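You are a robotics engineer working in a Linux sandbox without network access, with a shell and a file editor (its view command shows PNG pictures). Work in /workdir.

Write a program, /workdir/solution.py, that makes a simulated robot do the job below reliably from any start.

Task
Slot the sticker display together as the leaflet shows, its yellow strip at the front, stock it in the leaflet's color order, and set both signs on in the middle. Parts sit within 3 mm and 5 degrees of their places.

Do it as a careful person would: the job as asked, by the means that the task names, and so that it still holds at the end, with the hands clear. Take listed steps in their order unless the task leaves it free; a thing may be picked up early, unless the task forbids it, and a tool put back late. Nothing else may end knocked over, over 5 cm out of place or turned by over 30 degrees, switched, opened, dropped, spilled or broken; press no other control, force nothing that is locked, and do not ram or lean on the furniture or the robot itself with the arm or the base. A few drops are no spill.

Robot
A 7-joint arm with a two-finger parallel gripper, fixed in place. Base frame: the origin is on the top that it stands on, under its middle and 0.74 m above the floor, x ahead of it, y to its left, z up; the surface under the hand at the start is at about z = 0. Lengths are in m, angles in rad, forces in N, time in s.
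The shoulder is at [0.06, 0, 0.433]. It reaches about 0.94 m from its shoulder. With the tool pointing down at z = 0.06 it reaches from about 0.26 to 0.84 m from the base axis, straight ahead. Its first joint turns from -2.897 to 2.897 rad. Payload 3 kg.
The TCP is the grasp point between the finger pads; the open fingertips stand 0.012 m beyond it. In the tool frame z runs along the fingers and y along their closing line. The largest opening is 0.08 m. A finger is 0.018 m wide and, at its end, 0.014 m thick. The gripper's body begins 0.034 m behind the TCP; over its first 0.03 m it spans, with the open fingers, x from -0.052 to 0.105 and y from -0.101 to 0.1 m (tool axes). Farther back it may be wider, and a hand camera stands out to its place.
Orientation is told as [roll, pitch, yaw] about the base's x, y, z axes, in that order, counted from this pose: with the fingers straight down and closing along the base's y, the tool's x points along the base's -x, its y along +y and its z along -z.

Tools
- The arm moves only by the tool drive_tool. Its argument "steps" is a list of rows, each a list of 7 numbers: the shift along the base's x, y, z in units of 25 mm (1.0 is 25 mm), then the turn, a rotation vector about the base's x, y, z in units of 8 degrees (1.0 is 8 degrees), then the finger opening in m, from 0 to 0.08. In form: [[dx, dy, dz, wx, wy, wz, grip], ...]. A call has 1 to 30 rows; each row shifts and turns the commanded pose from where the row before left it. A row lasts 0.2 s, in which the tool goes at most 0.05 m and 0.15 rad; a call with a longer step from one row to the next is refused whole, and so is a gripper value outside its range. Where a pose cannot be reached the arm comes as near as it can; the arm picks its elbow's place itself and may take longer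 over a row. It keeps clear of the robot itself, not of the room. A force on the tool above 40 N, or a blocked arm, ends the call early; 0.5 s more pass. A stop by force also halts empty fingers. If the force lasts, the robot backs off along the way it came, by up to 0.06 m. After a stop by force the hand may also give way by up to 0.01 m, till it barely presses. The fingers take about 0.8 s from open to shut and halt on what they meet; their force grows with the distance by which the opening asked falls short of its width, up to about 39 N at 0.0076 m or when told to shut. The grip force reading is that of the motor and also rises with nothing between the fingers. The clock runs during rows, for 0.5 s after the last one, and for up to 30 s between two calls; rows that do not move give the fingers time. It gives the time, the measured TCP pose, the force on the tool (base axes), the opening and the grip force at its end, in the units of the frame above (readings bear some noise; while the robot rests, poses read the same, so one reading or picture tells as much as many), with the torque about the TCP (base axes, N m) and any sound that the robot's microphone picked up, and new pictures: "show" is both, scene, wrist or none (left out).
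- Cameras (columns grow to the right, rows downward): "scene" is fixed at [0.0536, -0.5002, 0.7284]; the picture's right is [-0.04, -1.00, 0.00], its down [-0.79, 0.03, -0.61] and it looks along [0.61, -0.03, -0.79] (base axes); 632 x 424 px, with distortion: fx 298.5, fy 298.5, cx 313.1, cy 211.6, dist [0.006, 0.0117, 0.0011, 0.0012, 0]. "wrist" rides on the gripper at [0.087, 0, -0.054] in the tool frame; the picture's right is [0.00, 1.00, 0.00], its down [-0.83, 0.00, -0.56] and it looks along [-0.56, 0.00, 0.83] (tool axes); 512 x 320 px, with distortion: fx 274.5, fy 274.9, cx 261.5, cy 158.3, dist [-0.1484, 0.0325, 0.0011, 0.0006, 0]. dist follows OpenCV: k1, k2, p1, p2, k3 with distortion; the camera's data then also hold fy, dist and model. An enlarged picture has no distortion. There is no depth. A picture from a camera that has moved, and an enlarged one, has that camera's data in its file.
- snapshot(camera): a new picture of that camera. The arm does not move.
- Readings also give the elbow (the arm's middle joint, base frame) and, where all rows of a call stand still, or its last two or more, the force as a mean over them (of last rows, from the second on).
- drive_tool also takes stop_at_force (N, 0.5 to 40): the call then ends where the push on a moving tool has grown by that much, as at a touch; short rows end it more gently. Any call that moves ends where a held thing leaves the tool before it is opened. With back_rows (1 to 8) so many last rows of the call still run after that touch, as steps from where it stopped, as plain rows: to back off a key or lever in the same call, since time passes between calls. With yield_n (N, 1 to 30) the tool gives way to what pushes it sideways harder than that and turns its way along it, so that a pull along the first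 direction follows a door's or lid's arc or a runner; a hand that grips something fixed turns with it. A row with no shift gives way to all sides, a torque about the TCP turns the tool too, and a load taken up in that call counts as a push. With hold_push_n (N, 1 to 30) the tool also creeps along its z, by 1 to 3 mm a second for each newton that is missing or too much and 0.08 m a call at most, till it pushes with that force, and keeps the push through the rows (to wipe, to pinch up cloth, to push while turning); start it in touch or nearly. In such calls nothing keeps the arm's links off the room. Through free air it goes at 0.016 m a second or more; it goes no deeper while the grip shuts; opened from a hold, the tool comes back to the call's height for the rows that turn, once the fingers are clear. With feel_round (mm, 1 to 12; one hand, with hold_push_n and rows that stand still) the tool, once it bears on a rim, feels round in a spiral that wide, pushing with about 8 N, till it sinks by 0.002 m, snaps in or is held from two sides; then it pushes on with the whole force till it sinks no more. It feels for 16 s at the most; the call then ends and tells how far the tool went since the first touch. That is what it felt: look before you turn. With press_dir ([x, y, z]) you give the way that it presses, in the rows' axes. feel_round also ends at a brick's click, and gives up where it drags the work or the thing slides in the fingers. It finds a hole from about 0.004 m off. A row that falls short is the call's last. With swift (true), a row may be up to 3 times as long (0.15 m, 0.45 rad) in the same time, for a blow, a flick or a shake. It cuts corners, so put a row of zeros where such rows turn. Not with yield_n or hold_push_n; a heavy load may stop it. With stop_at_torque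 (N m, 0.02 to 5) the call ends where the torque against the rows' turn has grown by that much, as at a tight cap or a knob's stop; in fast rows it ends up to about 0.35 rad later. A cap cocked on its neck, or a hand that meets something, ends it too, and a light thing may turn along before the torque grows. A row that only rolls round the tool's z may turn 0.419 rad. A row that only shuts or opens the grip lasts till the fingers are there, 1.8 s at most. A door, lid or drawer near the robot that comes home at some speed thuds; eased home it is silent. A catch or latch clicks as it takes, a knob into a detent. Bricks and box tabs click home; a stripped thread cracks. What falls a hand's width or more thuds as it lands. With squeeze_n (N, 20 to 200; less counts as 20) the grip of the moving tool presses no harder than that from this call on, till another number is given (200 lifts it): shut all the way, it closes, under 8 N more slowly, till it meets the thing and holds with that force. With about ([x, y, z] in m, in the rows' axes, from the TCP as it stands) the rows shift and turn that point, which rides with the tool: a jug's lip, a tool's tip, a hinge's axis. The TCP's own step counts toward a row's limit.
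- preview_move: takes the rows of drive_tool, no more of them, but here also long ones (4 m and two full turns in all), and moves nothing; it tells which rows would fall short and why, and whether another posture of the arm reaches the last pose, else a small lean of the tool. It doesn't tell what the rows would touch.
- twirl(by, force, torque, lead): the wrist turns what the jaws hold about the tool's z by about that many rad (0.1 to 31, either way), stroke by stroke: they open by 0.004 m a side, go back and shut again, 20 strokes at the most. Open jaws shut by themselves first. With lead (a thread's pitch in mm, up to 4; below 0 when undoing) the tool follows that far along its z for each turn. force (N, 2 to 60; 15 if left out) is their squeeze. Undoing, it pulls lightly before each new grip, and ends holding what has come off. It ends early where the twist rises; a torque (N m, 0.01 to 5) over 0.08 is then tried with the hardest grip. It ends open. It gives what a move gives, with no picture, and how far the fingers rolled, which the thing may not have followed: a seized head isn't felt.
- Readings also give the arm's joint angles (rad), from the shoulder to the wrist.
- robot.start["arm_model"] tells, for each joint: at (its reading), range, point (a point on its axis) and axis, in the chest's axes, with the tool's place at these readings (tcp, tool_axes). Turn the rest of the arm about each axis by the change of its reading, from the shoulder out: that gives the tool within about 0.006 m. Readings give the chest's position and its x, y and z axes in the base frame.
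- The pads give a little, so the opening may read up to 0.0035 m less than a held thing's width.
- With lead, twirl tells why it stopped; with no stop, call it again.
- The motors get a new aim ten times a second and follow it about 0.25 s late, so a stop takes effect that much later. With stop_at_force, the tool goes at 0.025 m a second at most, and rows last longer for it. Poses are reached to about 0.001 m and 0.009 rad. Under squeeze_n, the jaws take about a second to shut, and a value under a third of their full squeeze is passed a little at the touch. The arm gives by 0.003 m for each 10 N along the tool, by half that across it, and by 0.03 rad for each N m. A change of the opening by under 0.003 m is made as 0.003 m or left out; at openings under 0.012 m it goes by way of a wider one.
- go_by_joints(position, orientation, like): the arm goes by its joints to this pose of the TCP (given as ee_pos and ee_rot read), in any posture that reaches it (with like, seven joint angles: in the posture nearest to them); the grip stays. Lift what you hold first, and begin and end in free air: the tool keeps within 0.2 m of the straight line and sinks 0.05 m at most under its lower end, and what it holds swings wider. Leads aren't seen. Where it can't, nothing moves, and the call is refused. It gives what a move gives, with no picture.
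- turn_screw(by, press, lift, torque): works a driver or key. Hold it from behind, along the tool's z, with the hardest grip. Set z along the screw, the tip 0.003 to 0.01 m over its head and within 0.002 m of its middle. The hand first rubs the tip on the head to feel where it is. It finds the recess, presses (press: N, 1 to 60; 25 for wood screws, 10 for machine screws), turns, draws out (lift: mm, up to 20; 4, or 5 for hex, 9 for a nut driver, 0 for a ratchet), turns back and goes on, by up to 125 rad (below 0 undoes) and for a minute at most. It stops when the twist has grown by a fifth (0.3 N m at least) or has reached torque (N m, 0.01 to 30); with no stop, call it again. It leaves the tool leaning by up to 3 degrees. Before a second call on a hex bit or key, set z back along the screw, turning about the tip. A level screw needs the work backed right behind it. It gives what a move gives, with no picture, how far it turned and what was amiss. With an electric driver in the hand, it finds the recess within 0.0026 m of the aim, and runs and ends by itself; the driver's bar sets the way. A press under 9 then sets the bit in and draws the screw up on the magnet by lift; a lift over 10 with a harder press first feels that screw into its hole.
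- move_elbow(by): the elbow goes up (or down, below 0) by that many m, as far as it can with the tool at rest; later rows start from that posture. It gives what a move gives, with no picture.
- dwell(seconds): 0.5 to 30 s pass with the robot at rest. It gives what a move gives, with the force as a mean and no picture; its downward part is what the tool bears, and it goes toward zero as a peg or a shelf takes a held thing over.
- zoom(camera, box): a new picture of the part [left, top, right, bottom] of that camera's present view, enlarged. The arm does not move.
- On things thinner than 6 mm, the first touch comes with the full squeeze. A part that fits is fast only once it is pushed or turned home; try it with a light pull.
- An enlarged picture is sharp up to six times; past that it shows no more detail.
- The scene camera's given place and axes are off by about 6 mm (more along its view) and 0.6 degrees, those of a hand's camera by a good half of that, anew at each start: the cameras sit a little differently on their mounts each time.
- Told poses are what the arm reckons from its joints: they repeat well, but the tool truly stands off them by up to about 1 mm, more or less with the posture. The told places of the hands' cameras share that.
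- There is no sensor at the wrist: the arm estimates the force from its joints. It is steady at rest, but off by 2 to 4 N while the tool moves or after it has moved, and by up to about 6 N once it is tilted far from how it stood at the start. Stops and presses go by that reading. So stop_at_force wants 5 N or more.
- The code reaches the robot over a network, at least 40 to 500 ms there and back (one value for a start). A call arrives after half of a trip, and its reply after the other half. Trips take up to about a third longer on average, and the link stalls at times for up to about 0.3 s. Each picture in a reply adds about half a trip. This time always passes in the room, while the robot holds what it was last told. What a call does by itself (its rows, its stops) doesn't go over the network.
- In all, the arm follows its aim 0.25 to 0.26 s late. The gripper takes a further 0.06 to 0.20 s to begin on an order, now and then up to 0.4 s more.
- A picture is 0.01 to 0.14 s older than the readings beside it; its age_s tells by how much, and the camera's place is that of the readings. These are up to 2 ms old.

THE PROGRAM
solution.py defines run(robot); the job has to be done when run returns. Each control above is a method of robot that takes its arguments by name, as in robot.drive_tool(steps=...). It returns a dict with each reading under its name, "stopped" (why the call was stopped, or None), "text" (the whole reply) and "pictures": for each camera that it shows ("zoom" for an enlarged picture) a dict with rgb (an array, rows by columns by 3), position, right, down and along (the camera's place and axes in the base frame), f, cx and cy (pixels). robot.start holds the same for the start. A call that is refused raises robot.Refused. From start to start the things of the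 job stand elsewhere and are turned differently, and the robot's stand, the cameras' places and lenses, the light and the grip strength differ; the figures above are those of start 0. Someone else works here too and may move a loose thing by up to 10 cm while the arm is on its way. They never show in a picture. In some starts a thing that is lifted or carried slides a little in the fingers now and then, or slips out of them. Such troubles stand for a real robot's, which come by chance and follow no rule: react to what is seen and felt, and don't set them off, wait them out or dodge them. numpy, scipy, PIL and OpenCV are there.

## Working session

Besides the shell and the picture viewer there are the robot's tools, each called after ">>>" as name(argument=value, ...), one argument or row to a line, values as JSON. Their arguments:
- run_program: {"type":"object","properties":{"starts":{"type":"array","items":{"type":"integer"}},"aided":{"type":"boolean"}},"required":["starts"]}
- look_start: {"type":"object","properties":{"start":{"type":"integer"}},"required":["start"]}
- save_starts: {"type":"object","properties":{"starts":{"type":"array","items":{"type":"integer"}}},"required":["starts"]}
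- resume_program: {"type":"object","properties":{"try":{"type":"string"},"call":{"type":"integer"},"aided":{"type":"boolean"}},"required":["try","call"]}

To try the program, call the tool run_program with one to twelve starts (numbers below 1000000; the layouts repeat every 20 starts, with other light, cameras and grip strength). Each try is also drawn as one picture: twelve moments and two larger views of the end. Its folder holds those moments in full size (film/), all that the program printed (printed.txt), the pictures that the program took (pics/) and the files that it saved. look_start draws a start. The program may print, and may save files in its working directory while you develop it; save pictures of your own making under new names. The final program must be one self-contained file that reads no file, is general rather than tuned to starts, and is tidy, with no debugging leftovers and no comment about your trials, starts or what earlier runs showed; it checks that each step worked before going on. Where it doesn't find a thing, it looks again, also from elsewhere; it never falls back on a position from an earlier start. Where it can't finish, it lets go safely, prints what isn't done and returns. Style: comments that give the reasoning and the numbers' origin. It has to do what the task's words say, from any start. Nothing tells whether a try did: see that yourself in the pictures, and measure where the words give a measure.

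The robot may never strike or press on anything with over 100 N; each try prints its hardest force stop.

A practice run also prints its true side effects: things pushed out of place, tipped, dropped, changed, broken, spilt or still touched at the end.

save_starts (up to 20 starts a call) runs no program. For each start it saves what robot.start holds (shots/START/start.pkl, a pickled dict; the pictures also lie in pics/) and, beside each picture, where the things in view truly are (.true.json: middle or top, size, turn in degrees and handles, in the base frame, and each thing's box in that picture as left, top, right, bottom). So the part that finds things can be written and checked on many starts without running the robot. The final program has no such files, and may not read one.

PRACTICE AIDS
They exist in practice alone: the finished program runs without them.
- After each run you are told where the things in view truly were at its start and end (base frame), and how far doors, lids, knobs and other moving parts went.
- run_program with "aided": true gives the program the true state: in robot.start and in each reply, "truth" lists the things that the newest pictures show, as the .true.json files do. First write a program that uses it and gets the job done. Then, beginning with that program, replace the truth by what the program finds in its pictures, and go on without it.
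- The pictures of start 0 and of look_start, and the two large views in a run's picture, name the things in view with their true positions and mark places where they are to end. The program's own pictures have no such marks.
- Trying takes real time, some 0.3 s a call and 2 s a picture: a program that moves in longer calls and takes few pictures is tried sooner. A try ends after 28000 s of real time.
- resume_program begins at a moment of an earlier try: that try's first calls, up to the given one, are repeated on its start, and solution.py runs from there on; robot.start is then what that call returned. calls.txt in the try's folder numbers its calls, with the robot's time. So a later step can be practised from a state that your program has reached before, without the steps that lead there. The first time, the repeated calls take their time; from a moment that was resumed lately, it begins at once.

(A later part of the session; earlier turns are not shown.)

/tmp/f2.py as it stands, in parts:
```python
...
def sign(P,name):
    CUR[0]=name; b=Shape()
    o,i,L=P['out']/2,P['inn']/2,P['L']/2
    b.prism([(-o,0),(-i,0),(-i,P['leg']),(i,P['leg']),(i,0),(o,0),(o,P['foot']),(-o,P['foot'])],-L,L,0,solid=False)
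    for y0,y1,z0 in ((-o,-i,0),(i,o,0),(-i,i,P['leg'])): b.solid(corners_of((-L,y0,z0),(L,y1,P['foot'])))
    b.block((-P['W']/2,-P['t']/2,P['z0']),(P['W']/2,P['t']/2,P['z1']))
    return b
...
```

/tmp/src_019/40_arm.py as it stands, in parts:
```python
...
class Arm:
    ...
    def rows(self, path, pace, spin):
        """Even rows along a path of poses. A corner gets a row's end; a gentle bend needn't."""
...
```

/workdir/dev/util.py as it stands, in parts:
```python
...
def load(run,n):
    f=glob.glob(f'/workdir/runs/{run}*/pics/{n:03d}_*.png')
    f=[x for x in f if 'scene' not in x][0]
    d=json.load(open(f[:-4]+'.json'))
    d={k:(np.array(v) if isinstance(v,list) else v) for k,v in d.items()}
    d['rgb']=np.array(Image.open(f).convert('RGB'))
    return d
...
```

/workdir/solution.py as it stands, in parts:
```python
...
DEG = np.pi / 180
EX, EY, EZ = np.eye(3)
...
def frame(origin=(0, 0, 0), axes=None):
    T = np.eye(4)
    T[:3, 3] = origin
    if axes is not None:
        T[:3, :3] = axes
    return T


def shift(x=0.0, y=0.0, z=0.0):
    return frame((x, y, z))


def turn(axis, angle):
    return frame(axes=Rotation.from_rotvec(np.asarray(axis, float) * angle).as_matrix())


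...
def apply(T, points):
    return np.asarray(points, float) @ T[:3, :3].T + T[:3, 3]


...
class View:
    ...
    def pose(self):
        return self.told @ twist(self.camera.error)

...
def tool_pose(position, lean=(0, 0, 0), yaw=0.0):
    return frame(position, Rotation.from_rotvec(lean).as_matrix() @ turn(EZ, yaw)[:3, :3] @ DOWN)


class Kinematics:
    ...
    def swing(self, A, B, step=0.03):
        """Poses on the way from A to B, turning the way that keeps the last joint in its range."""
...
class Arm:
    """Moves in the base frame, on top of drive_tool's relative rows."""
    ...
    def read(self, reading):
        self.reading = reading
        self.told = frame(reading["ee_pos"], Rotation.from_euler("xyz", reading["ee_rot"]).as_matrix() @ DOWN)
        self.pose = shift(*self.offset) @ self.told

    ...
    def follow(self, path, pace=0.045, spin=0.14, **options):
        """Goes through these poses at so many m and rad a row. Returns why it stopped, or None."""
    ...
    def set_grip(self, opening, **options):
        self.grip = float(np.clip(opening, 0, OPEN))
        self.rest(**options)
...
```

```bash
cd /workdir && cat dev/ex1.py dev/ex2.py dev/ex3.py | cut -c1-200; ls runs | head -24; for r in runs/00[1-8]*; do echo == $r; head -c 1500 $r/printed.txt; done | head -120; head -30 runs/019_start64/calls.txt | cut -c1-200
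```

```text
import pickle
def run(robot):
    A=Arm(robot); w=robot.start['pictures']['wrist']
    cam=inverse(A.pose)@frame(w['position'],np.stack([w['right'],w['down'],w['along']],1))
    th={t['name']:t for t in robot.start['truth']}
    bp=th['back panel']; yaw=np.round(bp['yaw']/45)*45*DEG
    B=frame(bp['centre'])@turn(EZ,yaw)@shift(0.25,-0.045,-0.005)
    def look(target,dist,az,el):
        al=np.array([np.cos(az)*np.cos(el),np.sin(az)*np.cos(el),-np.sin(el)]); right=np.array([-np.sin(az),np.cos(az),0])
        C=frame(target,np.stack([right,np.cross(al,right),al],1))@turn(EX,-8*DEG)@shift(0,0,-dist)
        return C@inverse(cam)
    out={'B':B,'cam':cam,'views':[],'truth':[robot.start['truth']],'start':robot.start}
    p=A.pose.copy(); p[2,3]=max(p[2,3],0.34); A.follow([p])
    for (u,v),d,az,el,box in (((0,0),0.46,0,75,[0,0,512,320]),((-0.24,0.03),0.40,60,80,[64,0,448,240]),((-0.12,0.05),0.40,90,65,[64,0,448,240]),((0.0,0.28),0.46,90,52,[64,0,448,240]),
                          ((0.14,0.03),0.40,90,75,[64,0,448,240]),((0.26,0.03),0.42,0,62,[64,0,448,240]),((0.26,0.03),0.38,170,88,[64,0,448,240]),((0.2,0.03),0.42,60,68,[64,0,448,240])):
        T=look(apply(B,(u,v,0)),d,yaw+az*DEG,el*DEG)
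        path=A.chain.swing(A.pose,T); q,ok=A.chain.solve(path)
        if not ok.all(): print('skip',u,v,az,ok.astype(int)); continue
        st=A.follow(path); e=apart(A.pose,T)
        if st or e[0]>0.004 or e[1]>0.02: print(u,v,az,st,np.round(e,3),np.round(q[-1],2),A.reading['joint angles'])
        z=robot.zoom(camera='wrist',box=box); out['views'].append(z['pictures']['zoom']); out['truth'].append(z.get('truth'))
    def shot(P,d,az,el,half):
        T=look(apply(B,P),d,yaw+az*DEG,el*DEG)
        path=A.chain.swing(A.pose,T); q,ok=A.chain.solve(path)
        if not ok.all(): print('skip',P,az); return
        A.follow(path); h=half/d*274
        z=robot.zoom(camera='wrist',box=[int(x) for x in (261-h,120-h*.625,261+h,120+h*.625)]); out['close'].append(z['pictures']['zoom'])
    out['close']=[]
    shot((0.05,0.235,0.02),0.36,90,50,0.07)
    if abs(B[1,3]-0.187)<0.02:
        for az,el in ((90,38),(30,45),(130,48),(0,55)): shot((0.02,0.137,0.0),0.26,az,el,0.042)
        for az,el in ((90,35),(60,40),(10,50),(170,62)):
            shot((0.225,0.16,0.02),0.26,az,el,0.09); shot((0.225,0.16,0.0),0.26,az,el,0.042)
        for az,el in ((90,50),(0,56),(-90,70),(180,70)): shot((0,0,0),0.26,az,el,0.125)
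    pickle.dump(out,open('survey.pkl','wb'))
import pickle
def run(robot):
    A=Arm(robot); w=robot.start['pictures']['wrist']
    cam=inverse(A.pose)@frame(w['position'],np.stack([w['right'],w['down'],w['along']],1))
    th={t['name']:t for t in robot.start['truth']}
    bp=th['back panel']; yaw=np.round(bp['yaw']/45)*45*DEG
    B=frame(bp['centre'])@turn(EZ,yaw)@shift(0.25,-0.045,-0.005)
    def look(target,dist,az,el):
        al=np.array([np.cos(az)*np.cos(el),np.sin(az)*np.cos(el),-np.sin(el)]); right=np.array([-np.sin(az),np.cos(az),0])
        C=frame(target,np.stack([right,np.cross(al,right),al],1))@shift(0,0,-dist)
        return C@inverse(cam)
    out={'B':B,'cam':cam}
    p=A.pose.copy(); p[2,3]=max(p[2,3],0.34); A.follow([p])
    def shot(key,P,d,az,el,half):
        T=look(apply(B,P),d,yaw+az*DEG,el*DEG)
        path=A.chain.swing(A.pose,T); q,ok=A.chain.solve(path)
        if not ok.all(): print('skip',key,az); return
        A.follow(path); h=min(half/d*274,250)
        z=robot.zoom(camera='wrist',box=[int(x) for x in (261-h,158-h*.625,261+h,158+h*.625)]); out.setdefault(key,[]).append(z['pictures']['zoom'])
    for az,el in ((90,50),(0,56),(-90,70),(180,70)): shot('base',(0,0,0),0.28,az,el,0.14)
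    for az,el in ((90,38),(30,45),(130,48),(0,55),(55,40)): shot('red',(0.02,0.137,0.0),0.26,az,el,0.042)
    for az,el in ((90,35),(60,40),(10,50),(170,62)):
        shot('head',(0.235,0.145,0.025),0.28,az,el,0.09); shot('head',(0.235,0.145,-0.005),0.28,az,el,0.042)
    for az,el in ((90,45),(50,50)): shot('leaf',(0,0.27,0.1),0.5,az,el,0.4)
    shot('leaf',(0.15,0.22,0.02),0.36,90,45,0.08)
    for az,el in ((110,60),(160,70)): shot('slab',(-0.3,0.25,0.05),0.4,az,el,0.4)
    pickle.dump(out,open('survey.pkl','wb'))
def run(robot):
    A=Arm(robot)
    th={t['name']:t for t in robot.start['truth']}
    bp=th['back panel']; yaw=np.round(bp['yaw']/45)*45*DEG
    B=frame(bp['centre'])@turn(EZ,yaw)@shift(0.25,-0.045,-0.005)
    A.set_grip(0.0,squeeze_n=20); print('gap',A.gap)
    T=tool_pose(apply(B,(0,0,0.2)),yaw=yaw); A.follow(A.chain.swing(A.pose,T))
    T=tool_pose(apply(B,(0,-0.02,0.03)),yaw=yaw); A.follow([T])
    p0=A.pose
    def go(d,w=(0,0,0),n=1,**o):
        A.reading=robot.drive_tool(steps=[[*(np.array(d)/25/n),*(np.array(w)/8/n),0.0]]*n,**o)
        e=untwist(A.pose@inverse(frame(axes=p0[:3,:3]))); return f"{((e[:3]-p0[:3,3])*1000).round(1)}"+(f"r{(e[3:]/DEG).round(2)}" if abs(e[3:]).max()>.002 else '')
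    print('y .25:',*[go((0,.25,0)) for _ in range(9)])
    print('zero:',*[go((0,0,0)) for _ in range(2)])
    print('up/down:',*[go((0,0,s*5.3)) for s in (1,-1,1,-1)])
    print('out/back:',*[go((0,s*3.3,0)) for s in (1,-1,1,-1)])
    print('sf:',*[go((0,.3,0),stop_at_force=8) for s in range(4)])
    print('yield:',*[go((0,.3,0),yield_n=10) for s in range(4)])
    print('rot:',*[go((0,0,0),(.2,0,0)) for s in range(3)],*[go((0,0,0),(-.2,0,0)) for s in range(3)])
    print('about:',*[go((0,0,0),(s*.5,0,0),about=[0,0,-0.03]) for s in (1,-1)])
    T=tool_pose(apply(B,(0,-0.02,0.016)),yaw=yaw); A.follow([T])
    for k in range(13):
        go((0,0,-1)); A.rest(2); print(round((A.pose[2,3]-B[2,3])*1000,1),A.force.round(1),end=' | ')
    T=tool_pose(apply(B,(0,-0.02,0.022)),yaw=yaw); A.follow([T])
    for pace in (1,2,4):
        go((0,0,-20),n=20//pace,stop_at_force=6); print('\nstop',pace,round((A.pose[2,3]-B[2,3])*1000,1),A.force.round(1),A.reading['stopped'],end=''); A.follow([T])
    A.follow([shift(z=.1)@T])
002_start1
003_start2
004_start2
005_start11
006_start2
007_start2
008_start0
009_start15
009_start2
010_start15
010_start21
010_start27
010_start28
010_start30
010_start31
010_start33
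010_start37
011_start15
012_start2
013_start0
013_start15
013_start2
013_start21
013_start27
== runs/002_start1
== runs/003_start2
1.92 times; it has an f, cx and cy of its own
{'position': array([ 0.399 , -0.4983,  0.7275]), 'right': array([0.8586, 0.5126, 0.    ]), 'down': array([ 0.4816, -0.8067, -0.3424]), 'along': array([-0.1755,  0.294 , -0.9395]), 'f': 614.5, 'cx': 18.7, 'cy': 347.7, 'age_s': 0.044, 'rgb': (421, 632, 3)}
{'position': array([ 0.399 , -0.4983,  0.7275]), 'right': array([0.8586, 0.5126, 0.    ]), 'down': array([ 0.4816, -0.8067, -0.3424]), 'along': array([-0.1755,  0.294 , -0.9395]), 'f': 1499.7, 'cx': -182.1, 'cy': 802.1, 'age_s': 0.033, 'rgb': (421, 632, 3)}
{'position': array([ 0.399 , -0.4983,  0.7275]), 'right': array([0.8586, 0.5126, 0.    ]), 'down': array([ 0.4816, -0.8067, -0.3424]), 'along': array([-0.1755,  0.294 , -0.9395]), 'f': 1501.1, 'cx': -643.4, 'cy': 707.5, 'age_s': 0.032, 'rgb': (421, 632, 3)}
{'position': array([ 0.399 , -0.4983,  0.7275]), 'right': array([0.8586, 0.5126, 0.    ]), 'down': array([ 0.4816, -0.8067, -0.3424]), 'along': array([-0.1755,  0.294 , -0.9395]), 'f': 1501.1, 'cx': -183.2, 'cy': 475.7, 'age_s': 0.04, 'rgb': (421, 632, 3)}
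{'position': array([ 0.399 , -0.4983,  0.7275]), 'right': array([0.8586, 0.5126, 0.    ]), 'down': array([ 0.4816, -0.8067, -0.3424]), 'along': array([-0.1755,  0.294 , -0.9395]), 'f': 1290.3, 'cx': -548.1, 'cy': 287.7, 'age_s': 0.039, 'rgb': (421, 632, 3)}
{'position': array([ 0.399 , -0.4983,  0.7275]), 'right': array([0.8586, 0.5126, 0.    ]), 'down': array([ 0.4816, -0.8067, -0.3424]), 'along': array([-0.1755,  0.294 ,== runs/004_start2
go [ 0.45 -0.3   0.35] err [-0.0007  0.0001 -0.0002] [-0.     0.002  0.004] [-0.93, -0.063, 0.272, 2.365, 0.021, 0.838, -0.675] 2.4
go [ 0.42   -0.1731  0.352 ] err [-0.0006  0.0008  0.    ] [-0.001  0.    -0.002] [-0.7, -0.297, 0.194, 2.588, 0.269, 0.956, -2.255] 5.8
go [ 0.25   -0.4508  0.3   ] err [0.001  0.0002 0.0004] [ 0.003 -0.    -0.004] [-0.981, 0.147, -0.225, 2.208, 0.152, 1.058, -2.866] 14.0
go [ 0.25   -0.4508  0.1589] err [-0.0007 -0.0006 -0.0002] [ 0.003 -0.002 -0.004] [-1.075, 0.44, -0.119, 2.225, 0.229, 0.752, -2.943] 16.3
go [ 0.25   -0.4508  0.3   ] err [ 0.0001  0.0011 -0.0001] [-0.007  0.005  0.005] [-1.047, 0.138, -0.155, 2.218, 0.129, 1.045, -2.857] 20.4
go [ 0.3317 -0.148   0.3   ] err [ 0.0002 -0.0008 -0.0002] [-0.006 -0.001 -0.008] [-1.014, -0.702, 0.663, 3.032, 0.827, 0.682, -1.086] 23.8
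go [ 0.3317 -0.148   0.2071] err [0.0005 0.0007 0.0002] [-0.002 -0.001  0.012] [-1.108, -0.176, 0.857, 2.993, 1.164, 0.195, -1.398] 25.2
go [ 0.3317 -0.148   0.3   ] err [-0.001  -0.0002  0.0004] [ 0.007  0.002 -0.003] [-1.093, -0.74, 0.742, 3.019, 0.897, 0.747, -1.143] 27.9
go [ 0.5    -0.3172  0.3   ] err [-0.0004 -0.0001  0.0005] [ 0.003 -0.002 -0.002] [-1.431, 0.215, 0.822, 2.253, -0.325, 0.723, -1.951] 32.0
go [ 0.5    -0.3172  0.1849] err [ 0.0001 -0.     -0.0005] [ 0.     0.005 -0.   ] [-1.237, 0.487, 0.583, 2.234, -0.656, 0.541, -1.712] 33.5
go [ 0.5    -0.3172  0.3   ] err [ 0.0002 -0.0006  0.0003] [ 0.001 -0.006  0.001] [-1.396, 0.209, 0.785, 2.255, -0.312,== runs/005_start11
go [ 0.45 -0.3   0.35] err [-0.0004 -0.0004 -0.0001] [0.003 0.    0.   ] [-0.056, -0.07, -0.599, 2.363, -0.051, 0.84, -0.62] 2.0
go [ 0.3995 -0.499   0.276 ] err [-0.0005 -0.     -0.    ] [-0.005 -0.    -0.002] [-0.291, 0.686, -0.67, 1.667, -0.065, 1.286, -0.892] 4.3
go [ 0.3995 -0.499   0.276 ] err [-0.0001 -0.0005 -0.0005] [ 0.002 -0.     0.004] [-0.297, 0.689, -0.667, 1.66, -0.063, 1.29, -0.901] 9.1
go [ 0.3995 -0.499   0.276 ] err [ 0.0006  0.0001 -0.0002] [0.    0.002 0.002] [-0.534, 0.607, -0.368, 1.655, -0.253, 1.312, -2.344] 16.0
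go [ 0.3995 -0.499   0.276 ] err [ 0.     -0.0001  0.0002] [-0.002 -0.004  0.003] [-0.302, 0.681, -0.658, 1.667, -0.072, 1.285, -0.892] 22.7
go [ 0.3995 -0.499   0.276 ] err [ 0.0001  0.0001 -0.0005] [ 0.002 -0.004 -0.003] [-0.086, 0.843, -0.953, 1.658, 0.183, 1.3, 0.518] 26.3
== runs/006_start2
[0.45, -0.3002, 0.3007] [0.0, 0.0, 0.004] [-0.7, 0.5, -0.5] 4.7
[0.4499, -0.3002, 0.3007] [0.0, 0.0, 0.004] [-0.7, 0.6, -0.5] 5.7
[0.4499, -0.3002, 0.3007] [0.0, 0.0, 0.004] [-0.7, 0.6, -0.5] 6.7
[0.4508, -0.2998, 0.3006] [0.0, 0.0, 0.004] [-0.7, 0.0, 0.2] 7.6
[0.4507, -0.2998, 0.3006] [0.0, 0.0, 0.004] [-0.7, 0.1, 0.1] 8.6
[0.4513, -0.3007, 0.3007] [0.0, 0.0, 0.004] [-1.4, 0.3, 1.2] 9.6
[0.4521, -0.3, 0.3007] [0.0, 0.0, 0.004] [-0.6, 1.1, 2.6] 10.5
[0.452, -0.3001, 0.3006] [0.0, 0.0, 0.012] [-1.1, -0.1, 1.6] 11.5
[0.452, -0.3001, 0.3006] [0.0, 0.0, 0.012] [-1.1, 0.0, 1.6] 12.4
[0.452, -0.3001, 0.3006] [0.0, 0.0, 0.012] [-1.1, 0.0, 1.6] 13.4
[0.452, -0.3001, 0.3006] [0.0, 0.0, 0.012] [-1.1, 0.0, 1.7] 14.4
[0.452, -0.3001, 0.3006] [0.0, 0.0, 0.012] [-1.1, 0.0, 1.7] 15.3
[0.452, -0.3001, 0.3006] [0.0, 0.0, 0.012] [-1.2, 0.0, 1.6] 16.3
[0.452, -0.3001, 0.3006] [0.0, 0.0, 0.012] [-1.1, 0.0, 1.6] 17.2
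== runs/007_start2
plain mean [-0.42  0.53  0.3  -0.41 -0.02 -2.  ] sd [0.37 0.35 0.26 2.46 2.11 1.27]
slow mean [-1.44 -0.03 -0.03 -1.81 -0.25 -0.9 ] sd [0.56 0.7  0.26 1.69 3.24 1.64]
shake mean [-1.92 -0.89 -0.06  1.14  0.36  0.1 ] sd [0.42 0.25 0.19 1.36 2.78 1.92]
degauss mean [-2.   -1.13 -0.22  1.66  0.73  0.2 ] sd [0.27 0.22 0.15 2.24 2.66 2.27]
down mean [-1.9  -1.09 -0.28  2.31  1.67  1.3 ] sd [0.18 0.29 0.28 1.09 2.47 1.68]
[-2.  -0.7 -0.5  2.9  4.1 -0. ] [-0.764, 0.546, 0.155, 2.267, -0.239, 0.347, -0.709]
[-2.1 -0.7  0.2  2.9  4.1 -0. ] [-0.764, 0.546, 0.155, 2.267, -0.239, 0.347, -0.709]
[-1.9 -0.7  0.1  2.9  4.1 -0. ] [-0.764, 0.548, 0.154, 2.265, -0.241, 0.346, -0.709]
[-1.8 -0.7 -0.5  2.9  4.1 -0. ] [-0.763, 0.552, 0.154, 2.264, -0.241, 0.344, -0.709]
[-2.1 -0.7 -0.9  2.9  4.1 -0. ] [-0.763, 0.555, 0.152, 2.264, -0.241, 0.344, -0.709]
[-1.9 -0.8 -0.7  2.9  4.1 -0. ] [-0.763, 0.555, 0.152, 2.262, -0.243, 0.342, -0.707]
[-1.9 -0.9  0.2  2.9  4.1 -0. ] [-0.763, 0.555, 0.152, 2.262, -0.243, 0.342, -0.707]
[-1.8 -0.9 -0.2  2.9  4.1 -0. ] [-0.761, 0.559, 0.15, 2.262, -0.243, 0.34, -0.707]
[-1.8 -0.7 -0.6  2.9  4.1 -0. ] [-0.761, 0.562, 0.15, 2.26, -0.243, 0.339, -0.707]
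[-1.9 -0.8 -0.9  2.9  4.1 -0. ] [-0.759, 0.564, 0.148, 2.26, -0.244, 0.337, -0.705]
[-1.8 -0.9  0.   2.9  4.1 -0. ] [-0.759, 0.564, 0.148, 2.26, -0.244, 0.337, -0.705]
[-1.9 -0.7 -0.2  2.9  4.1 -0. ] [-0.759, 0.567, 0.148, 2.258, -0.244, 0.335, -0.705]
[-1.6 -0.8 -0.6  2.9  4.1 -0. ] [-0.757, 0.569, 0.147, 2.257, -0.2== runs/008_start0
1 0.9 s zoom
2 4.1 s drive_tool
3 4.2 s zoom
4 9.5 s drive_tool
5 9.6 s zoom
6 11.8 s drive_tool
7 11.9 s zoom
8 14.3 s drive_tool
9 14.4 s zoom
10 19.5 s drive_tool
11 19.5 s zoom
12 25.8 s drive_tool
13 25.9 s zoom
14 29.1 s drive_tool
15 29.2 s zoom
16 31.9 s drive_tool
17 32.1 s zoom
18 37.4 s drive_tool
19 37.4 s zoom
20 42.5 s drive_tool
21 42.5 s zoom
22 61.5 s drive_tool
23 63.2 s drive_tool
24 63.3 s zoom
25 67.9 s drive_tool
26 67.9 s zoom
27 70.2 s drive_tool
28 70.3 s zoom
29 71.9 s drive_tool
30 73.3 s drive_toolhead: cannot open 'runs/002_start1/printed.txt' for reading: No such file or directory
```

```bash
cd /workdir && cat runs/007_start2/printed.txt | cut -c1-160 | sed -n '1,5p;19,40p'; echo; cat runs/011_start15/printed.txt runs/012_start2/printed.txt | cut -c1-900 | head -30; cat runs/008_start0/printed.txt 2>/dev/null | head -c 1800
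```

```text
plain mean [-0.42  0.53  0.3  -0.41 -0.02 -2.  ] sd [0.37 0.35 0.26 2.46 2.11 1.27]
slow mean [-1.44 -0.03 -0.03 -1.81 -0.25 -0.9 ] sd [0.56 0.7  0.26 1.69 3.24 1.64]
shake mean [-1.92 -0.89 -0.06  1.14  0.36  0.1 ] sd [0.42 0.25 0.19 1.36 2.78 1.92]
degauss mean [-2.   -1.13 -0.22  1.66  0.73  0.2 ] sd [0.27 0.22 0.15 2.24 2.66 2.27]
down mean [-1.9  -1.09 -0.28  2.31  1.67  1.3 ] sd [0.18 0.29 0.28 1.09 2.47 1.68]
[-1.6 -0.8  0.2  2.9  4.1 -0. ] [-0.757, 0.569, 0.147, 2.257, -0.246, 0.333, -0.705]
[-1.6 -0.7 -0.1  2.9  4.1 -0. ] [-0.757, 0.572, 0.145, 2.257, -0.246, 0.332, -0.703]
[-1.8 -0.8 -0.7  2.9  4.1 -0. ] [-0.756, 0.574, 0.145, 2.255, -0.246, 0.33, -0.703]
[-1.8 -0.8 -0.7  2.9  4.1 -3. ] -0.703
[-1.8 -0.8 -0.7  1.6  4.7  2. ] -0.71
[-1.8 -0.8 -0.7  1.6  4.7 -1. ] -0.71
[-1.8 -0.8 -0.7  1.6  4.7 -4. ] -0.71
[-1.8 -0.8 -0.7  1.9  3.8  2. ] -0.717
[-1.8 -0.8 -0.7  1.9  3.8 -1. ] -0.717
[-1.8 -0.8 -0.7  1.9  3.8 -4. ] -0.717
[-1.8 -0.8 -0.7  1.9  3.8 -1. ] -0.717
[-1.8 -0.8 -0.7  1.9  3.8  2. ] -0.717
[-1.8 -0.8 -0.7  1.9  3.8  5. ] -0.717
[-1.8 -0.8 -0.8  1.9  3.8 -1. ] -0.71
[-1.8 -0.8 -0.8  1.9  3.8  2. ] -0.71
[-1.8 -0.8 -0.8  1.9  3.8  5. ] -0.71
[-1.8 -0.8 -0.8  2.   3.8 -1. ] -0.703
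time_s: 182.9
ee_pos: [0.4983, -0.2863, 0.0393]
ee_rot: [0.003, 0.003, 0.303]
contact_force: [-0.8, -1.3, 1.0]
torque: [0.12, -0.11, 0.25]

skip slab 110
skip slab 160
gap 0.0003
y .25: [-0.2  0.1 -0.2]r[-0.11 -0.06 -0.  ] [-0.2  0.1 -0.2]r[-0.11 -0.06 -0.  ] [-0.2  0.1 -0.2]r[-0.11 -0.06 -0.  ] [ 0.6  0.4 -0.3] [ 0.5  0.4 -0.4] [ 0.1  1.3 -0.4] [ 0.2  1.  -0.4] [ 0.3  0.9 -0.4]r[-0.11 -0.06 -0.  ] [ 0.3  0.9 -0.4]r[-0.11 -0.06 -0.  ]
zero: [ 0.3  0.9 -0.4]r[-0.11 -0.06 -0.  ] [ 0.3  1.  -0.4]r[-0.11 -0.06 -0.  ]
up/down: [0.1 1.2 5.3]r[-0.11 -0.06 -0.  ] [-0.4  1.9 -0.2] [-0.1  1.4  4.9]r[-0.11 -0.06 -0.  ] [ 0.   1.5 -0.1]
out/back: [ 0.4  4.4 -0.2]r[-0.11 -0.06 -0.  ] [ 0.2  1.8 -0.1]r[-0.11 -0.06 -0.  ] [-0.1  4.8 -0.3]r[-0.11 -0.06 -0.  ] [ 0.1  2.3 -0.4]
sf: [ 0.2  2.3 -0.3]r[-0.11 -0.06 -0.  ] [ 0.2  2.3 -0.3]r[-0.11 -0.06 -0.  ] [ 0.2  2.3 -0.3] [ 0.2  2.3 -0.3]
yield: [-0.4  2.9 -0.6]r[-0.11 -0.06 -0.  ] [ 0.7  3.6 -0.6] [ 0.7  3.5 -0.6] [ 0.7  3.5 -0.6]r[-0.11 -0.06 -0.  ]
rot: [ 0.2  4.1 -0.7]r[-0.11 -0.06 -0.  ] [ 0.2  4.  -0.7]r[-0.11 -0.06 -0.  ] [ 0.2  3.9 -0.7]r[ 0.29  0.23 -0.  ] [ 0.2  4.  -0.7]r[ 0.29  0.23 -0.  ] [ 0.1  4.1 -0.7] [ 0.2  4.1 -0.7]
about: [ 0.7  3.5 -0.5]r[ 0.29  0.23 -0.  ] [ 0.5  3.8 -0.6]
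15.5 [-1.3  1.5  1.9] | 14.5 [-1.6 -0.8  2.4] | 13.3 [-1.8  0.3  1. ] | 12.3 [-2.2  0.4  2.9] | 12.2 [-1.9  0.4  5.6] | 12.1 [-3.   1.1  8.4] | 12.1 [-4.   1.7 11. ] | 12.1 [-5.   2.4 13.6] | 12.1 [-5.9  3.  16.2] | 12.1 [-6.8  3.6 18.8] | 12.1 [-7.7  4.2 21.3] | 12.1 [-8.6  4.8 23.9] | 12.1 [-9.5  5.4 26.4] | 
stop 1 12.3 [-1.2 -0.4  0.6] stopped in row 4: the force on the tool changed by as much as was asked; the commanded pose now lies on the row's line, as far along as the tool got
stop 2 12.1 [-0.9  0.3  3.3] stopped in row 7: the force on the tool changed by as much as was asked; the commanded pose now lies on the row's line, as far along as the tool got
stop 4 12.0 [-1.6 -0.5  2.5] stopped in row 4: the force on the tool changed by as much as was asked; the commanded pose now lies on the row's line, as far along as the tool got
```

```bash
cd /workdir && cp solution.py /tmp/solution_prev.py && cat > dev/ex4.py <<'E'

import pickle
def run(robot):
    A=Arm(robot); rng=np.random.default_rng(1); L=[]
    th={t['name']:t for t in robot.start['truth']}
    bp=th['back panel']; yaw=np.round(bp['yaw']/45)*45*DEG
    B=frame(bp['centre'])@turn(EZ,yaw)@shift(0.25,-0.045,-0.005)
    drive=robot.drive_tool; tag=['go']
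    class R:
        def drive_tool(s,**k):
            o=drive(**k); L.append((tag[0],np.array(k['steps']),{n:o[n] for n in ('ee_pos','ee_rot','joint angles','stopped','time_s')})); return o
    A.robot=R()
    A.set_grip(0.0,squeeze_n=20)
    T=tool_pose(apply(B,(0,0,0.2)),yaw=yaw); A.follow(A.chain.swing(A.pose,T))
    T=tool_pose(apply(B,(0,-0.02,0.05)),yaw=yaw); A.follow([T])
    def go(rows,**o): A.read(A.robot.drive_tool(steps=[[*(np.array(r[:3])/25),*(np.array(r[3:] or (0,0,0))/8),0.0] for r in rows],**o))
    at=np.zeros(6); tag[0]='rand'
    for k in range(40):
        to=np.r_[rng.uniform(-8,8,3),rng.uniform(-2,2,3)*(k>=25)]; go([list(to-at)]); at=to
        if k%5==0: tag[0]='rest'; go([[0,0,0]]); tag[0]='rand'
    go([list(-at)]); tag[0]='down'
    for k in range(6): go([[0,0,-3.3]])
    tag[0]='go'; A.follow([tool_pose(apply(B,(0,-0.02,0.012+0.014)),yaw=yaw)])
    for rep in range(4):
        for pause in (0,1,2):
            s=np.array([np.cos(rep*np.pi/2+yaw),np.sin(rep*np.pi/2+yaw),0])*3
            tag[0]='out'; go([list(s)]); tag[0]='touch%d'%pause
            z0=A.pose[2,3]; h=(z0-B[2,3]-0.012)*1000
            go([[0,0,-(h-4)/2]]*2+[[-s[0],-s[1],-1]]+[[0,0,0]]*pause+[[0,0,-4.7]]*3,stop_at_force=6)
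            tag[0]='up'; go([[0,0,(z0-A.pose[2,3])*1000]])
    tag[0]='go'; A.follow([shift(z=.15)@A.pose])
    pickle.dump((robot.start['ee_pos'],robot.start['ee_rot'],yaw,L,robot.start['arm_model'],{k:robot.start['pictures']['scene'][k] for k in ('right','down','along')}),open('aim.pkl','wb'))
    T=tool_pose((0.55,0,0.45)); A.follow(A.chain.swing(A.pose,T)); print(A.reading['joint angles'])
    for like in ([2.3,-.5,-2.5,2.0,0,.8,-.3],[0,0,0,2.0,0,.8,0],[1.5,0,-1.5,2.0,0,.8,0],[0,0,0,2.0,0,.8,0]):
        try:
            o=robot.go_by_joints(position=A.reading['ee_pos'],orientation=A.reading['ee_rot'],like=like); A.read(o); print(o['text'].replace('\n',' ')[:600])
        except robot.Refused as e: print('refused',e)
    print(np.round(robot.start['arm_model']['range'],2).tolist())
E
cat src/10* src/20* src/30* src/40* dev/ex4.py > solution.py
```

```text
(no output)
```

>>> run_program(
  starts=[0,2,15],
  aided=true,
)

```text
start 0: the program ran to its end; ended at 116 s after 101 calls; force stops 0; side effects: none; picture: runs/021_start0/film.png
truly, at the start (base frame, m): low step middle [0.301, -0.219, 0.021], turned -133.0 degrees; high step middle [0.262, -0.191, 0.033], turned 45.0 degrees; stepped side middle [0.38, -0.112, 0.06], turned 45.0 degrees; stepped side middle [0.426, -0.066, 0.06], turned 45.0 degrees; slotted rail middle [0.463, -0.393, 0.02], turned 45.0 degrees; slotted rail middle [0.424, -0.354, 0.02], turned 45.0 degrees; slotted rail middle [0.385, -0.315, 0.02], turned 45.0 degrees; back panel middle [0.346, -0.276, 0.032], turned 45.0 degrees; red sticker box middle [0.717, 0.03, 0.041], turned 77.0 degrees; orange sticker box middle [0.675, -0.158, 0.041], turned 10.0 degrees; yellow sticker box middle [0.878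, 0.017, 0.041], turned -80.0 degrees; green sticker box middle [0.583, -0.278, 0.041], turned -61.0 degrees; teal sticker box middle [0.865, 0.087, 0.041], turned 26.0 degrees; blue sticker box middle [0.774, -0.063, 0.041], turned -106.0 degrees; purple sticker box middle [0.803, -0.107, 0.041], turned 30.0 degrees; pink sticker box middle [0.643, 0.208, 0.041], turned 85.0 degrees
truly, at the end (base frame, m): low step middle [0.301, -0.219, 0.021], turned -133.0 degrees; high step middle [0.262, -0.191, 0.033], turned 45.0 degrees; stepped side middle [0.38, -0.112, 0.06], turned 45.0 degrees; stepped side middle [0.426, -0.066, 0.06], turned 45.0 degrees; slotted rail middle [0.463, -0.393, 0.02], turned 45.0 degrees; slotted rail middle [0.424, -0.354, 0.02], turned 45.0 degrees; slotted rail middle [0.385, -0.315, 0.02], turned 45.0 degrees; back panel middle [0.347, -0.276, 0.032], turned 45.0 degrees; red sticker box middle [0.717, 0.03, 0.041], turned 77.0 degrees; orange sticker box middle [0.675, -0.158, 0.041], turned 10.0 degrees; yellow sticker box middle [0.878, 0.017, 0.041], turned -80.0 degrees; green sticker box middle [0.583, -0.278, 0.041], turned -61.0 degrees; teal sticker box middle [0.865, 0.087, 0.041], turned 26.0 degrees; blue sticker box middle [0.774, -0.063, 0.041], turned -106.0 degrees; purple sticker box middle [0.803, -0.107, 0.041], turned 30.0 degrees; pink sticker box middle [0.643, 0.208, 0.041], turned 85.0 degrees
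[0.222, -0.188, -0.211, 2.229, -0.045, 1.098, 0.04]
time_s: 105.9 ee_pos: [0.5504, 0.0002, 0.4498] ee_rot: [-0.005, 0.0, -0.005] contact_force: [-1.6, -3.3, -1.0] torque: [0.29, -0.29, -0.01] finger_gap: 0.0 grasp_force: 7.6 joint angles: [2.22, 0.291, -2.279, 2.224, 0.239, 1.121, -0.182] elbow: [0.0859, 0.0687, 0.7509] chest position: [-0.0, -0.0002, 0.433] chest axes: [[1.0, 0.0, 0.0], [0.0, 1.0, 0.0], [0.0, 0.0, 1.0]]
time_s: 110.5 ee_pos: [0.5505, 0.0006, 0.4491] ee_rot: [-0.003, 0.0, -0.002] contact_force: [0.8, -2.2, -1.0] torque: [0.26, 0.0, -0.1] finger_gap: 0.0 grasp_force: 8.2 joint angles: [0.002, -0.183, 0.0, 2.231, -0.003, 1.094, 0.005] elbow: [0.0829, -0.0002, 0.759] chest position: [-0.0, -0.0002, 0.433] chest axes: [[1.0, 0.0, 0.0], [0.0, 1.0, 0.0], [0.0, 0.0, 1.0]]
time_s: 112.9 ee_pos: [0.5509, 0.0001, 0.449] ee_rot: [-0.002, 0.002, 0.0] contact_force: [-0.7, -1.3, -1.6] torque: [0.12, -0.1, 0.12] finger_gap: 0.0 grasp_force: 7.8 joint angles: [1.026, -0.326, -0.951, 2.22, -0.293, 1.134, 0.227] elbow: [0.089, -0.0822, 0.7479] chest position: [-0.0, -0.0002, 0.433] chest axes: [[1.0, 0.0, 0.0], [0.0, 1.0, 0.0], [0.0, 0.0, 1.0]]
time_s: 115.4 ee_pos: [0.5509, 0.0003, 0.4485] ee_rot: [0.0, 0.0, -0.004] contact_force: [-2.6, -0.6, 0.3] torque: [0.09, -0.4, 0.09] finger_gap: 0.0 grasp_force: 7.4 joint angles: [0.002, -0.183, 0.0, 2.231, 0.0, 1.093, 0.003] elbow: [0.084, 0.0, 0.759] chest position: [-0.0, -0.0002, 0.433] chest axes: [[1.0, 0.0, 0.0], [0.0, 1.0, 0.0], [0.0, 0.0, 1.0]]
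[[-2.86, 2.86], [-1.73, 1.73], [-2.86, 2.86], [0.1, 3.04], [-2.86, 2.86], [-0.58, 3.12], [-3.65, 2.08]]

start 2: the program ran to its end; ended at 131 s after 101 calls; force stops 3, the hardest at 40 N; side effects: none; picture: runs/021_start2/film.png
truly, at the start (base frame, m): low step middle [0.25, -0.18, 0.021], turned 0.0 degrees; high step middle [0.25, -0.12, 0.033], turned 0.0 degrees; stepped side middle [0.39, -0.148, 0.06], turned 0.0 degrees; stepped side middle [0.455, -0.148, 0.06], turned 0.0 degrees; slotted rail middle [0.25, -0.405, 0.02], turned 0.0 degrees; slotted rail middle [0.25, -0.35, 0.02], turned 0.0 degrees; slotted rail middle [0.25, -0.295, 0.02], turned 0.0 degrees; back panel middle [0.25, -0.24, 0.032], turned 0.0 degrees; red sticker box middle [0.464, -0.398, 0.041], turned 173.0 degrees; orange sticker box middle [0.763, -0.307, 0.041], turned 38.0 degrees; yellow sticker box middle [0.637, -0.438, 0.041], turned 118.0 degrees; green sticker box middle [0.544, -0.411, 0.041], turned 168.0 degrees; teal sticker box middle [0.863, -0.188, 0.041], turned 152.0 degrees; blue sticker box middle [0.674, -0.37, 0.041], turned -143.0 degrees; purple sticker box middle [0.495, -0.129, 0.041], turned 161.0 degrees; pink sticker box middle [0.73, -0.183, 0.041], turned -18.0 degrees
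truly, at the end (base frame, m): low step middle [0.25, -0.18, 0.021], turned 0.0 degrees; high step middle [0.25, -0.12, 0.033], turned 0.0 degrees; stepped side middle [0.39, -0.148, 0.06], turned 0.0 degrees; stepped side middle [0.455, -0.148, 0.06], turned 0.0 degrees; slotted rail middle [0.25, -0.405, 0.02], turned 0.0 degrees; slotted rail middle [0.25, -0.35, 0.02], turned 0.0 degrees; slotted rail middle [0.25, -0.295, 0.02], turned 0.0 degrees; back panel middle [0.25, -0.24, 0.032], turned 0.0 degrees; red sticker box middle [0.464, -0.398, 0.041], turned 173.0 degrees; orange sticker box middle [0.763, -0.307, 0.041], turned 38.0 degrees; yellow sticker box middle [0.637, -0.438, 0.041], turned 118.0 degrees; green sticker box middle [0.544, -0.411, 0.041], turned 168.0 degrees; teal sticker box middle [0.863, -0.188, 0.041], turned 152.0 degrees; blue sticker box middle [0.674, -0.37, 0.041], turned -143.0 degrees; purple sticker box middle [0.495, -0.129, 0.041], turned 161.0 degrees; pink sticker box middle [0.73, -0.183, 0.041], turned -18.0 degrees
[-0.581, -0.216, 0.548, 2.227, 0.127, 1.103, -0.101]
time_s: 121.1 ee_pos: [0.5511, -0.0011, 0.4498] ee_rot: [0.0, -0.003, 0.004] contact_force: [-1.5, -1.2, 0.8] torque: [0.08, -0.1, 0.15] finger_gap: 0.0003 grasp_force: 0.0 joint angles: [2.218, 0.29, -2.281, 2.224, 0.244, 1.119, -0.195] elbow: [0.0861, 0.069, 0.7513] chest position: [-0.0001, -0.0, 0.4329] chest axes: [[1.0, 0.0, 0.0], [0.0, 1.0, 0.0], [0.0, 0.0, 1.0]] stops so far: 3, the hardest at 40 N
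time_s: 125.8 ee_pos: [0.5515, -0.001, 0.4495] ee_rot: [0.002, -0.001, 0.004] contact_force: [-1.7, -0.2, 2.3] torque: [-0.03, -0.15, 0.15] finger_gap: 0.0003 grasp_force: 0.1 joint angles: [0.007, -0.182, -0.009, 2.229, 0.0, 1.094, -0.005] elbow: [0.084, -0.001, 0.759] chest position: [-0.0001, -0.0, 0.4329] chest axes: [[1.0, 0.0, 0.0], [0.0, 1.0, 0.0], [0.0, 0.0, 1.0]] stops so far: 3, the hardest at 40 N
time_s: 128.4 ee_pos: [0.5514, -0.0011, 0.4498] ee_rot: [0.003, 0.002, 0.0] contact_force: [-3.2, -0.5, -0.2] torque: [-0.04, -0.34, 0.1] finger_gap: 0.0003 grasp_force: 0.2 joint angles: [1.026, -0.326, -0.955, 2.217, -0.288, 1.134, 0.222] elbow: [0.0887, -0.0831, 0.7479] chest position: [-0.0001, -0.0, 0.4329] chest axes: [[1.0, 0.0, 0.0], [0.0, 1.0, 0.0], [0.0, 0.0, 1.0]] stops so far: 3, the hardest at 40 N
time_s: 131.1 ee_pos: [0.5509, -0.0009, 0.4494] ee_rot: [0.004, 0.003, 0.003] contact_force: [-2.0, -0.3, 0.5] torque: [-0.07, -0.24, 0.19] finger_gap: 0.0003 grasp_force: 0.1 joint angles: [0.0, -0.18, -0.003, 2.225, 0.003, 1.101, -0.007] elbow: [0.0851, 0.0002, 0.7591] chest position: [-0.0001, -0.0, 0.4329] chest axes: [[1.0, 0.0, 0.0], [0.0, 1.0, 0.0], [0.0, 0.0, 1.0]] stops so far: 3, the hardest at 40 N
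[[-2.86, 2.86], [-1.73, 1.73], [-2.86, 2.86], [0.1, 3.04], [-2.86, 2.86], [-0.58, 3.12], [-3.65, 2.08]]

start 15: the program ran to its end; ended at 122 s after 101 calls; force stops 3, the hardest at 40 N; side effects: none; picture: runs/021_start15/film.png
truly, at the start (base frame, m): low step middle [0.269, 0.085, 0.021], turned 45.0 degrees; high step middle [0.226, 0.127, 0.033], turned 45.0 degrees; stepped side middle [0.345, 0.206, 0.06], turned 45.0 degrees; stepped side middle [0.391, 0.252, 0.06], turned 45.0 degrees; slotted rail middle [0.428, -0.074, 0.02], turned 45.0 degrees; slotted rail middle [0.389, -0.035, 0.02], turned 45.0 degrees; slotted rail middle [0.35, 0.003, 0.02], turned 45.0 degrees; back panel middle [0.311, 0.042, 0.032], turned 45.0 degrees; red sticker box middle [0.585, 0.355, 0.041], turned -14.0 degrees; orange sticker box middle [0.677, 0.148, 0.041], turned 97.0 degrees; yellow sticker box middle [0.675, 0.537, 0.041], turned -43.0 degrees; green sticker box middle [0.82, 0.281, 0.041], turned 57.0 degrees; teal sticker box middle [0.512, 0.42, 0.041], turned 32.0 degrees; blue sticker box middle [0.682, 0.247, 0.041], turned 155.0 degrees; purple sticker box middle [0.62, 0.121, 0.041], turned -40.0 degrees; pink sticker box middle [0.743, 0.416, 0.041], turned 148.0 degrees
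truly, at the end (base frame, m): low step middle [0.269, 0.085, 0.021], turned 45.0 degrees; high step middle [0.226, 0.127, 0.033], turned 45.0 degrees; stepped side middle [0.345, 0.206, 0.06], turned 45.0 degrees; stepped side middle [0.391, 0.252, 0.06], turned 45.0 degrees; slotted rail middle [0.428, -0.074, 0.02], turned 45.0 degrees; slotted rail middle [0.389, -0.035, 0.02], turned 45.0 degrees; slotted rail middle [0.35, 0.003, 0.02], turned 45.0 degrees; back panel middle [0.311, 0.042, 0.032], turned 45.0 degrees; red sticker box middle [0.585, 0.355, 0.041], turned -14.0 degrees; orange sticker box middle [0.677, 0.148, 0.041], turned 97.0 degrees; yellow sticker box middle [0.675, 0.537, 0.041], turned -43.0 degrees; green sticker box middle [0.82, 0.281, 0.041], turned 57.0 degrees; teal sticker box middle [0.512, 0.42, 0.041], turned 32.0 degrees; blue sticker box middle [0.682, 0.247, 0.041], turned 155.0 degrees; purple sticker box middle [0.62, 0.121, 0.041], turned -40.0 degrees; pink sticker box middle [0.743, 0.416, 0.041], turned 148.0 degrees
[-0.054, -0.187, 0.052, 2.234, 0.014, 1.091, -0.007]
time_s: 111.7 ee_pos: [0.5501, 0.0005, 0.4493] ee_rot: [0.0, -0.005, 0.0] contact_force: [1.4, -0.5, -0.7] torque: [0.07, 0.18, -0.01] finger_gap: 0.0 grasp_force: 0.0 joint angles: [2.224, 0.293, -2.285, 2.229, 0.248, 1.115, -0.19] elbow: [0.085, 0.07, 0.7509] chest position: [-0.0001, -0.0002, 0.4329] chest axes: [[1.0, 0.0, 0.0], [0.0, 1.0, 0.0], [0.0, 0.0, 1.0]] stops so far: 3, the hardest at 40 N
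time_s: 116.4 ee_pos: [0.5495, 0.0005, 0.4494] ee_rot: [0.002, -0.007, -0.002] contact_force: [1.5, -0.2, -0.1] torque: [0.06, 0.38, -0.03] finger_gap: 0.0 grasp_force: 0.1 joint angles: [0.024, -0.19, -0.023, 2.239, -0.003, 1.087, 0.005] elbow: [0.081, -0.001, 0.759] chest position: [-0.0001, -0.0002, 0.4329] chest axes: [[1.0, 0.0, 0.0], [0.0, 1.0, 0.0], [0.0, 0.0, 1.0]] stops so far: 3, the hardest at 40 N
time_s: 118.9 ee_pos: [0.5496, 0.0003, 0.4496] ee_rot: [0.0, -0.009, -0.004] contact_force: [0.3, 0.2, 1.7] torque: [-0.1, 0.13, 0.14] finger_gap: 0.0 grasp_force: 0.0 joint angles: [1.019, -0.339, -0.942, 2.231, -0.304, 1.126, 0.239] elbow: [0.0859, -0.0851, 0.747] chest position: [-0.0001, -0.0002, 0.4329] chest axes: [[1.0, 0.0, 0.0], [0.0, 1.0, 0.0], [0.0, 0.0, 1.0]] stops so far: 3, the hardest at 40 N
time_s: 121.4 ee_pos: [0.5497, 0.0003, 0.4498] ee_rot: [-0.005, -0.009, -0.003] contact_force: [-0.6, 0.1, 0.7] torque: [-0.04, 0.01, 0.23] finger_gap: 0.0 grasp_force: 0.0 joint angles: [0.012, -0.192, -0.009, 2.239, -0.007, 1.086, 0.009] elbow: [0.0808, -0.0008, 0.759] chest position: [-0.0001, -0.0002, 0.4329] chest axes: [[1.0, 0.0, 0.0], [0.0, 1.0, 0.0], [0.0, 0.0, 1.0]] stops so far: 3, the hardest at 40 N
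[[-2.86, 2.86], [-1.73, 1.73], [-2.86, 2.86], [0.1, 3.04], [-2.86, 2.86], [-0.58, 3.12], [-3.65, 2.08]]
```

```bash
cd /workdir && cat > /tmp/q.py <<'E'
import pickle,numpy as np
from scipy.spatial.transform import Rotation as Ro
np.set_printoptions(linewidth=170,precision=2,suppress=True)
for s in (0,2,15):
    p0,r0,yaw,L,model,cam=pickle.load(open(f'/workdir/runs/021_start{s}/aim.pkl','rb'))
    C=np.array(p0)*1000.; R=Ro.from_euler('xyz',r0); rows=[]
    for tag,st,o in L:
        M=np.array(o['ee_pos'])*1000; RM=Ro.from_euler('xyz',o['ee_rot']); C0=C.copy()
        for r in st: C=C+r[:3]*25; R=Ro.from_rotvec(r[3:6]*np.radians(8))*R
        if o['stopped']:
            if 'measured one' in o['stopped']: C=M.copy(); R=RM; print('  rebase',tag,o['stopped'][:90],M)
            else: C[2]=M[2]
        rows.append((tag,C.copy(),M-C,np.degrees((RM*R.inv()).as_rotvec()),C-C0))
    print('start',s,'yaw',np.degrees(yaw))
    for tag in ('rand','rest','down'):
        E=np.array([r[2] for r in rows if r[0]==tag]); A=np.array([r[3] for r in rows if r[0]==tag]); print(tag,'mean',E.mean(0),'sd',E.std(0),'ang',A.mean(0),A.std(0))
    X=[r for r in rows if r[0]=='rand']; E=np.array([r[2] for r in X]); D=np.array([r[4] for r in X]); Cs=np.array([r[1] for r in X])
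    print('halves',E[:13].mean(0),E[13:26].mean(0),E[26:].mean(0),'corr with move',[np.corrcoef(E[:,i],np.sign(D[:,i]))[0,1].round(2) for i in range(3)])
    Ms=Cs+E; best=[]
    for a in np.radians(np.arange(0,180,0.5)):
        u=np.array([np.cos(a),np.sin(a),0]); z=np.exp(2j*np.pi*(Cs@u)); best.append((abs(((E-E.mean(0))@u*z).mean()),abs(np.exp(2j*np.pi*(Ms@u)).mean()),np.degrees(a)))
    print('lattice',np.array(sorted(best)[-3:]).tolist(),'| z',abs(((E-E.mean(0))[:,2]*np.exp(2j*np.pi*Cs[:,2])).mean()).round(2),'scene right',np.degrees(np.arctan2(cam['right'][1],cam['right'][0])).round(1))
    print('down',[r[2][:2].round(1).tolist() for r in rows if r[0]=='down'])
    for pause in range(3):
        out=[]
        for i,r in enumerate(rows):
            if r[0]==f'touch{pause}': d=r[4][:2]/3; out.append((float((r[2][:2]@d).round(1)),float((rows[i+1][2][:2]@d).round(1))))
        print('pause',pause,'error along the move (at touch, after lift)',out)
E
python /tmp/q.py
```

```text
start 0 yaw 45.0
rand mean [-0.08  0.15  0.2 ] sd [0.32 0.34 0.28] ang [-0.03  0.11  0.05] [0.1  0.09 0.1 ]
rest mean [0.02 0.01 0.19] sd [0.24 0.18 0.16] ang [-0.01  0.17  0.05] [0.05 0.04 0.08]
down mean [-0.05  0.1  -0.03] sd [0.36 0.12 0.26] ang [0.1  0.08 0.05] [0. 0. 0.]
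halves [-0.31  0.02  0.07] [0.   0.27 0.19] [0.05 0.15 0.34] corr with move [np.float64(0.11), np.float64(0.04), np.float64(0.12)]
lattice [[0.12062090427264764, 0.09369774012119758, 84.5], [0.12075500481342388, 0.058940481682287556, 85.5], [0.12609561397049068, 0.07893782848094841, 85.0]] | z 0.01 scene right -92.5
down [[-0.8, -0.1], [-0.0, 0.0], [0.3, 0.1], [0.2, 0.3], [0.1, 0.1], [0.1, 0.0]]
pause 0 error along the move (at touch, after lift) [(0.8, -0.5), (-0.1, -0.4), (1.0, -0.2), (-0.0, 0.4)]
pause 1 error along the move (at touch, after lift) [(0.2, -0.2), (-0.3, -0.6), (0.2, 0.1), (-0.1, 0.6)]
pause 2 error along the move (at touch, after lift) [(-0.5, 0.1), (0.1, -0.2), (0.4, 0.4), (-0.0, 0.6)]
  rebase touch0 stopped in row 6: the force on the tool passed its limit at 40 N (the readings are from af [ 499.2 -304.5   39.1]
  rebase touch2 stopped in row 8: the force on the tool passed its limit at 40 N (the readings are from af [ 499.2 -304.4   39.2]
  rebase touch0 stopped in row 6: the force on the tool passed its limit at 40 N (the readings are from af [ 499.2 -304.8   39.1]
start 2 yaw 0.0
rand mean [-0.8   0.41 -0.04] sd [0.26 0.33 0.32] ang [ 0.12 -0.02 -0.15] [0.12 0.12 0.11]
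rest mean [-0.92  0.35 -0.22] sd [0.2  0.24 0.17] ang [ 0.14 -0.04 -0.17] [0.14 0.06 0.06]
down mean [-0.83  0.65  0.03] sd [0.14 0.15 0.24] ang [-0.06  0.03  0.03] [0. 0. 0.]
halves [-0.89  0.2   0.03] [-0.71  0.42 -0.14] [-0.8   0.58 -0.03] corr with move [np.float64(0.21), np.float64(-0.14), np.float64(0.11)]
lattice [[0.10462444568091889, 0.1822956644162892, 105.5], [0.10661395433527998, 0.12934054217659222, 82.5], [0.10689507788985449, 0.13334972706411322, 82.0]] | z 0.07 scene right 30.8
down [[-0.9, 0.9], [-0.8, 0.6], [-0.7, 0.7], [-1.1, 0.7], [-0.7, 0.6], [-0.8, 0.4]]
pause 0 error along the move (at touch, after lift) [(1.1, 1.2), (0.0, 0.1), (0.8, 0.1), (0.0, 0.4)]
pause 1 error along the move (at touch, after lift) [(0.9, 1.1), (0.3, 0.2), (0.3, 0.1), (0.4, 0.1)]
pause 2 error along the move (at touch, after lift) [(1.3, 1.2), (0.2, 0.6), (0.0, -0.4), (0.2, -0.4)]
  rebase touch0 stopped in row 6: the force on the tool passed its limit at 40 N (the readings are from af [534.2 172.1  39.3]
  rebase touch0 stopped in row 5: the force on the tool passed its limit at 40 N (the readings are from af [534.4 173.1  39.9]
  rebase touch2 stopped in row 8: the force on the tool passed its limit at 40 N (the readings are from af [535.  173.1  39.4]
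start 15 yaw 45.0
rand mean [-0.1   0.19  0.3 ] sd [0.27 0.34 0.35] ang [-0.11  0.08  0.06] [0.12 0.16 0.1 ]
rest mean [-0.22  0.08  0.39] sd [0.14 0.23 0.31] ang [-0.12  0.04  0.02] [0.07 0.16 0.05]
down mean [-0.35  0.26  0.55] sd [0.13 0.16 0.14] ang [ 0.1  -0.01  0.04] [0. 0. 0.]
halves [-0.14  0.05  0.37] [-0.08  0.21  0.31] [-0.08  0.3   0.24] corr with move [np.float64(0.14), np.float64(-0.07), np.float64(0.13)]
lattice [[0.10501294984715644, 0.14544294411742115, 42.0], [0.10731102373287732, 0.1679588873022991, 41.0], [0.10834362066117684, 0.15168485460309558, 41.5]] | z 0.02 scene right -129.8
down [[-0.2, 0.5], [-0.3, 0.3], [-0.2, 0.2], [-0.5, 0.1], [-0.5, 0.0], [-0.2, 0.3]]
pause 0 error along the move (at touch, after lift) [(-0.0, 0.3), (0.0, -0.2), (0.0, -0.9), (-0.1, -0.1)]
pause 1 error along the move (at touch, after lift) [(0.2, 0.7), (-0.2, -0.2), (0.8, -0.6), (0.4, -0.6)]
pause 2 error along the move (at touch, after lift) [(-0.4, 0.4), (-0.5, -0.5), (0.6, -0.7), (0.0, -0.0)]
```

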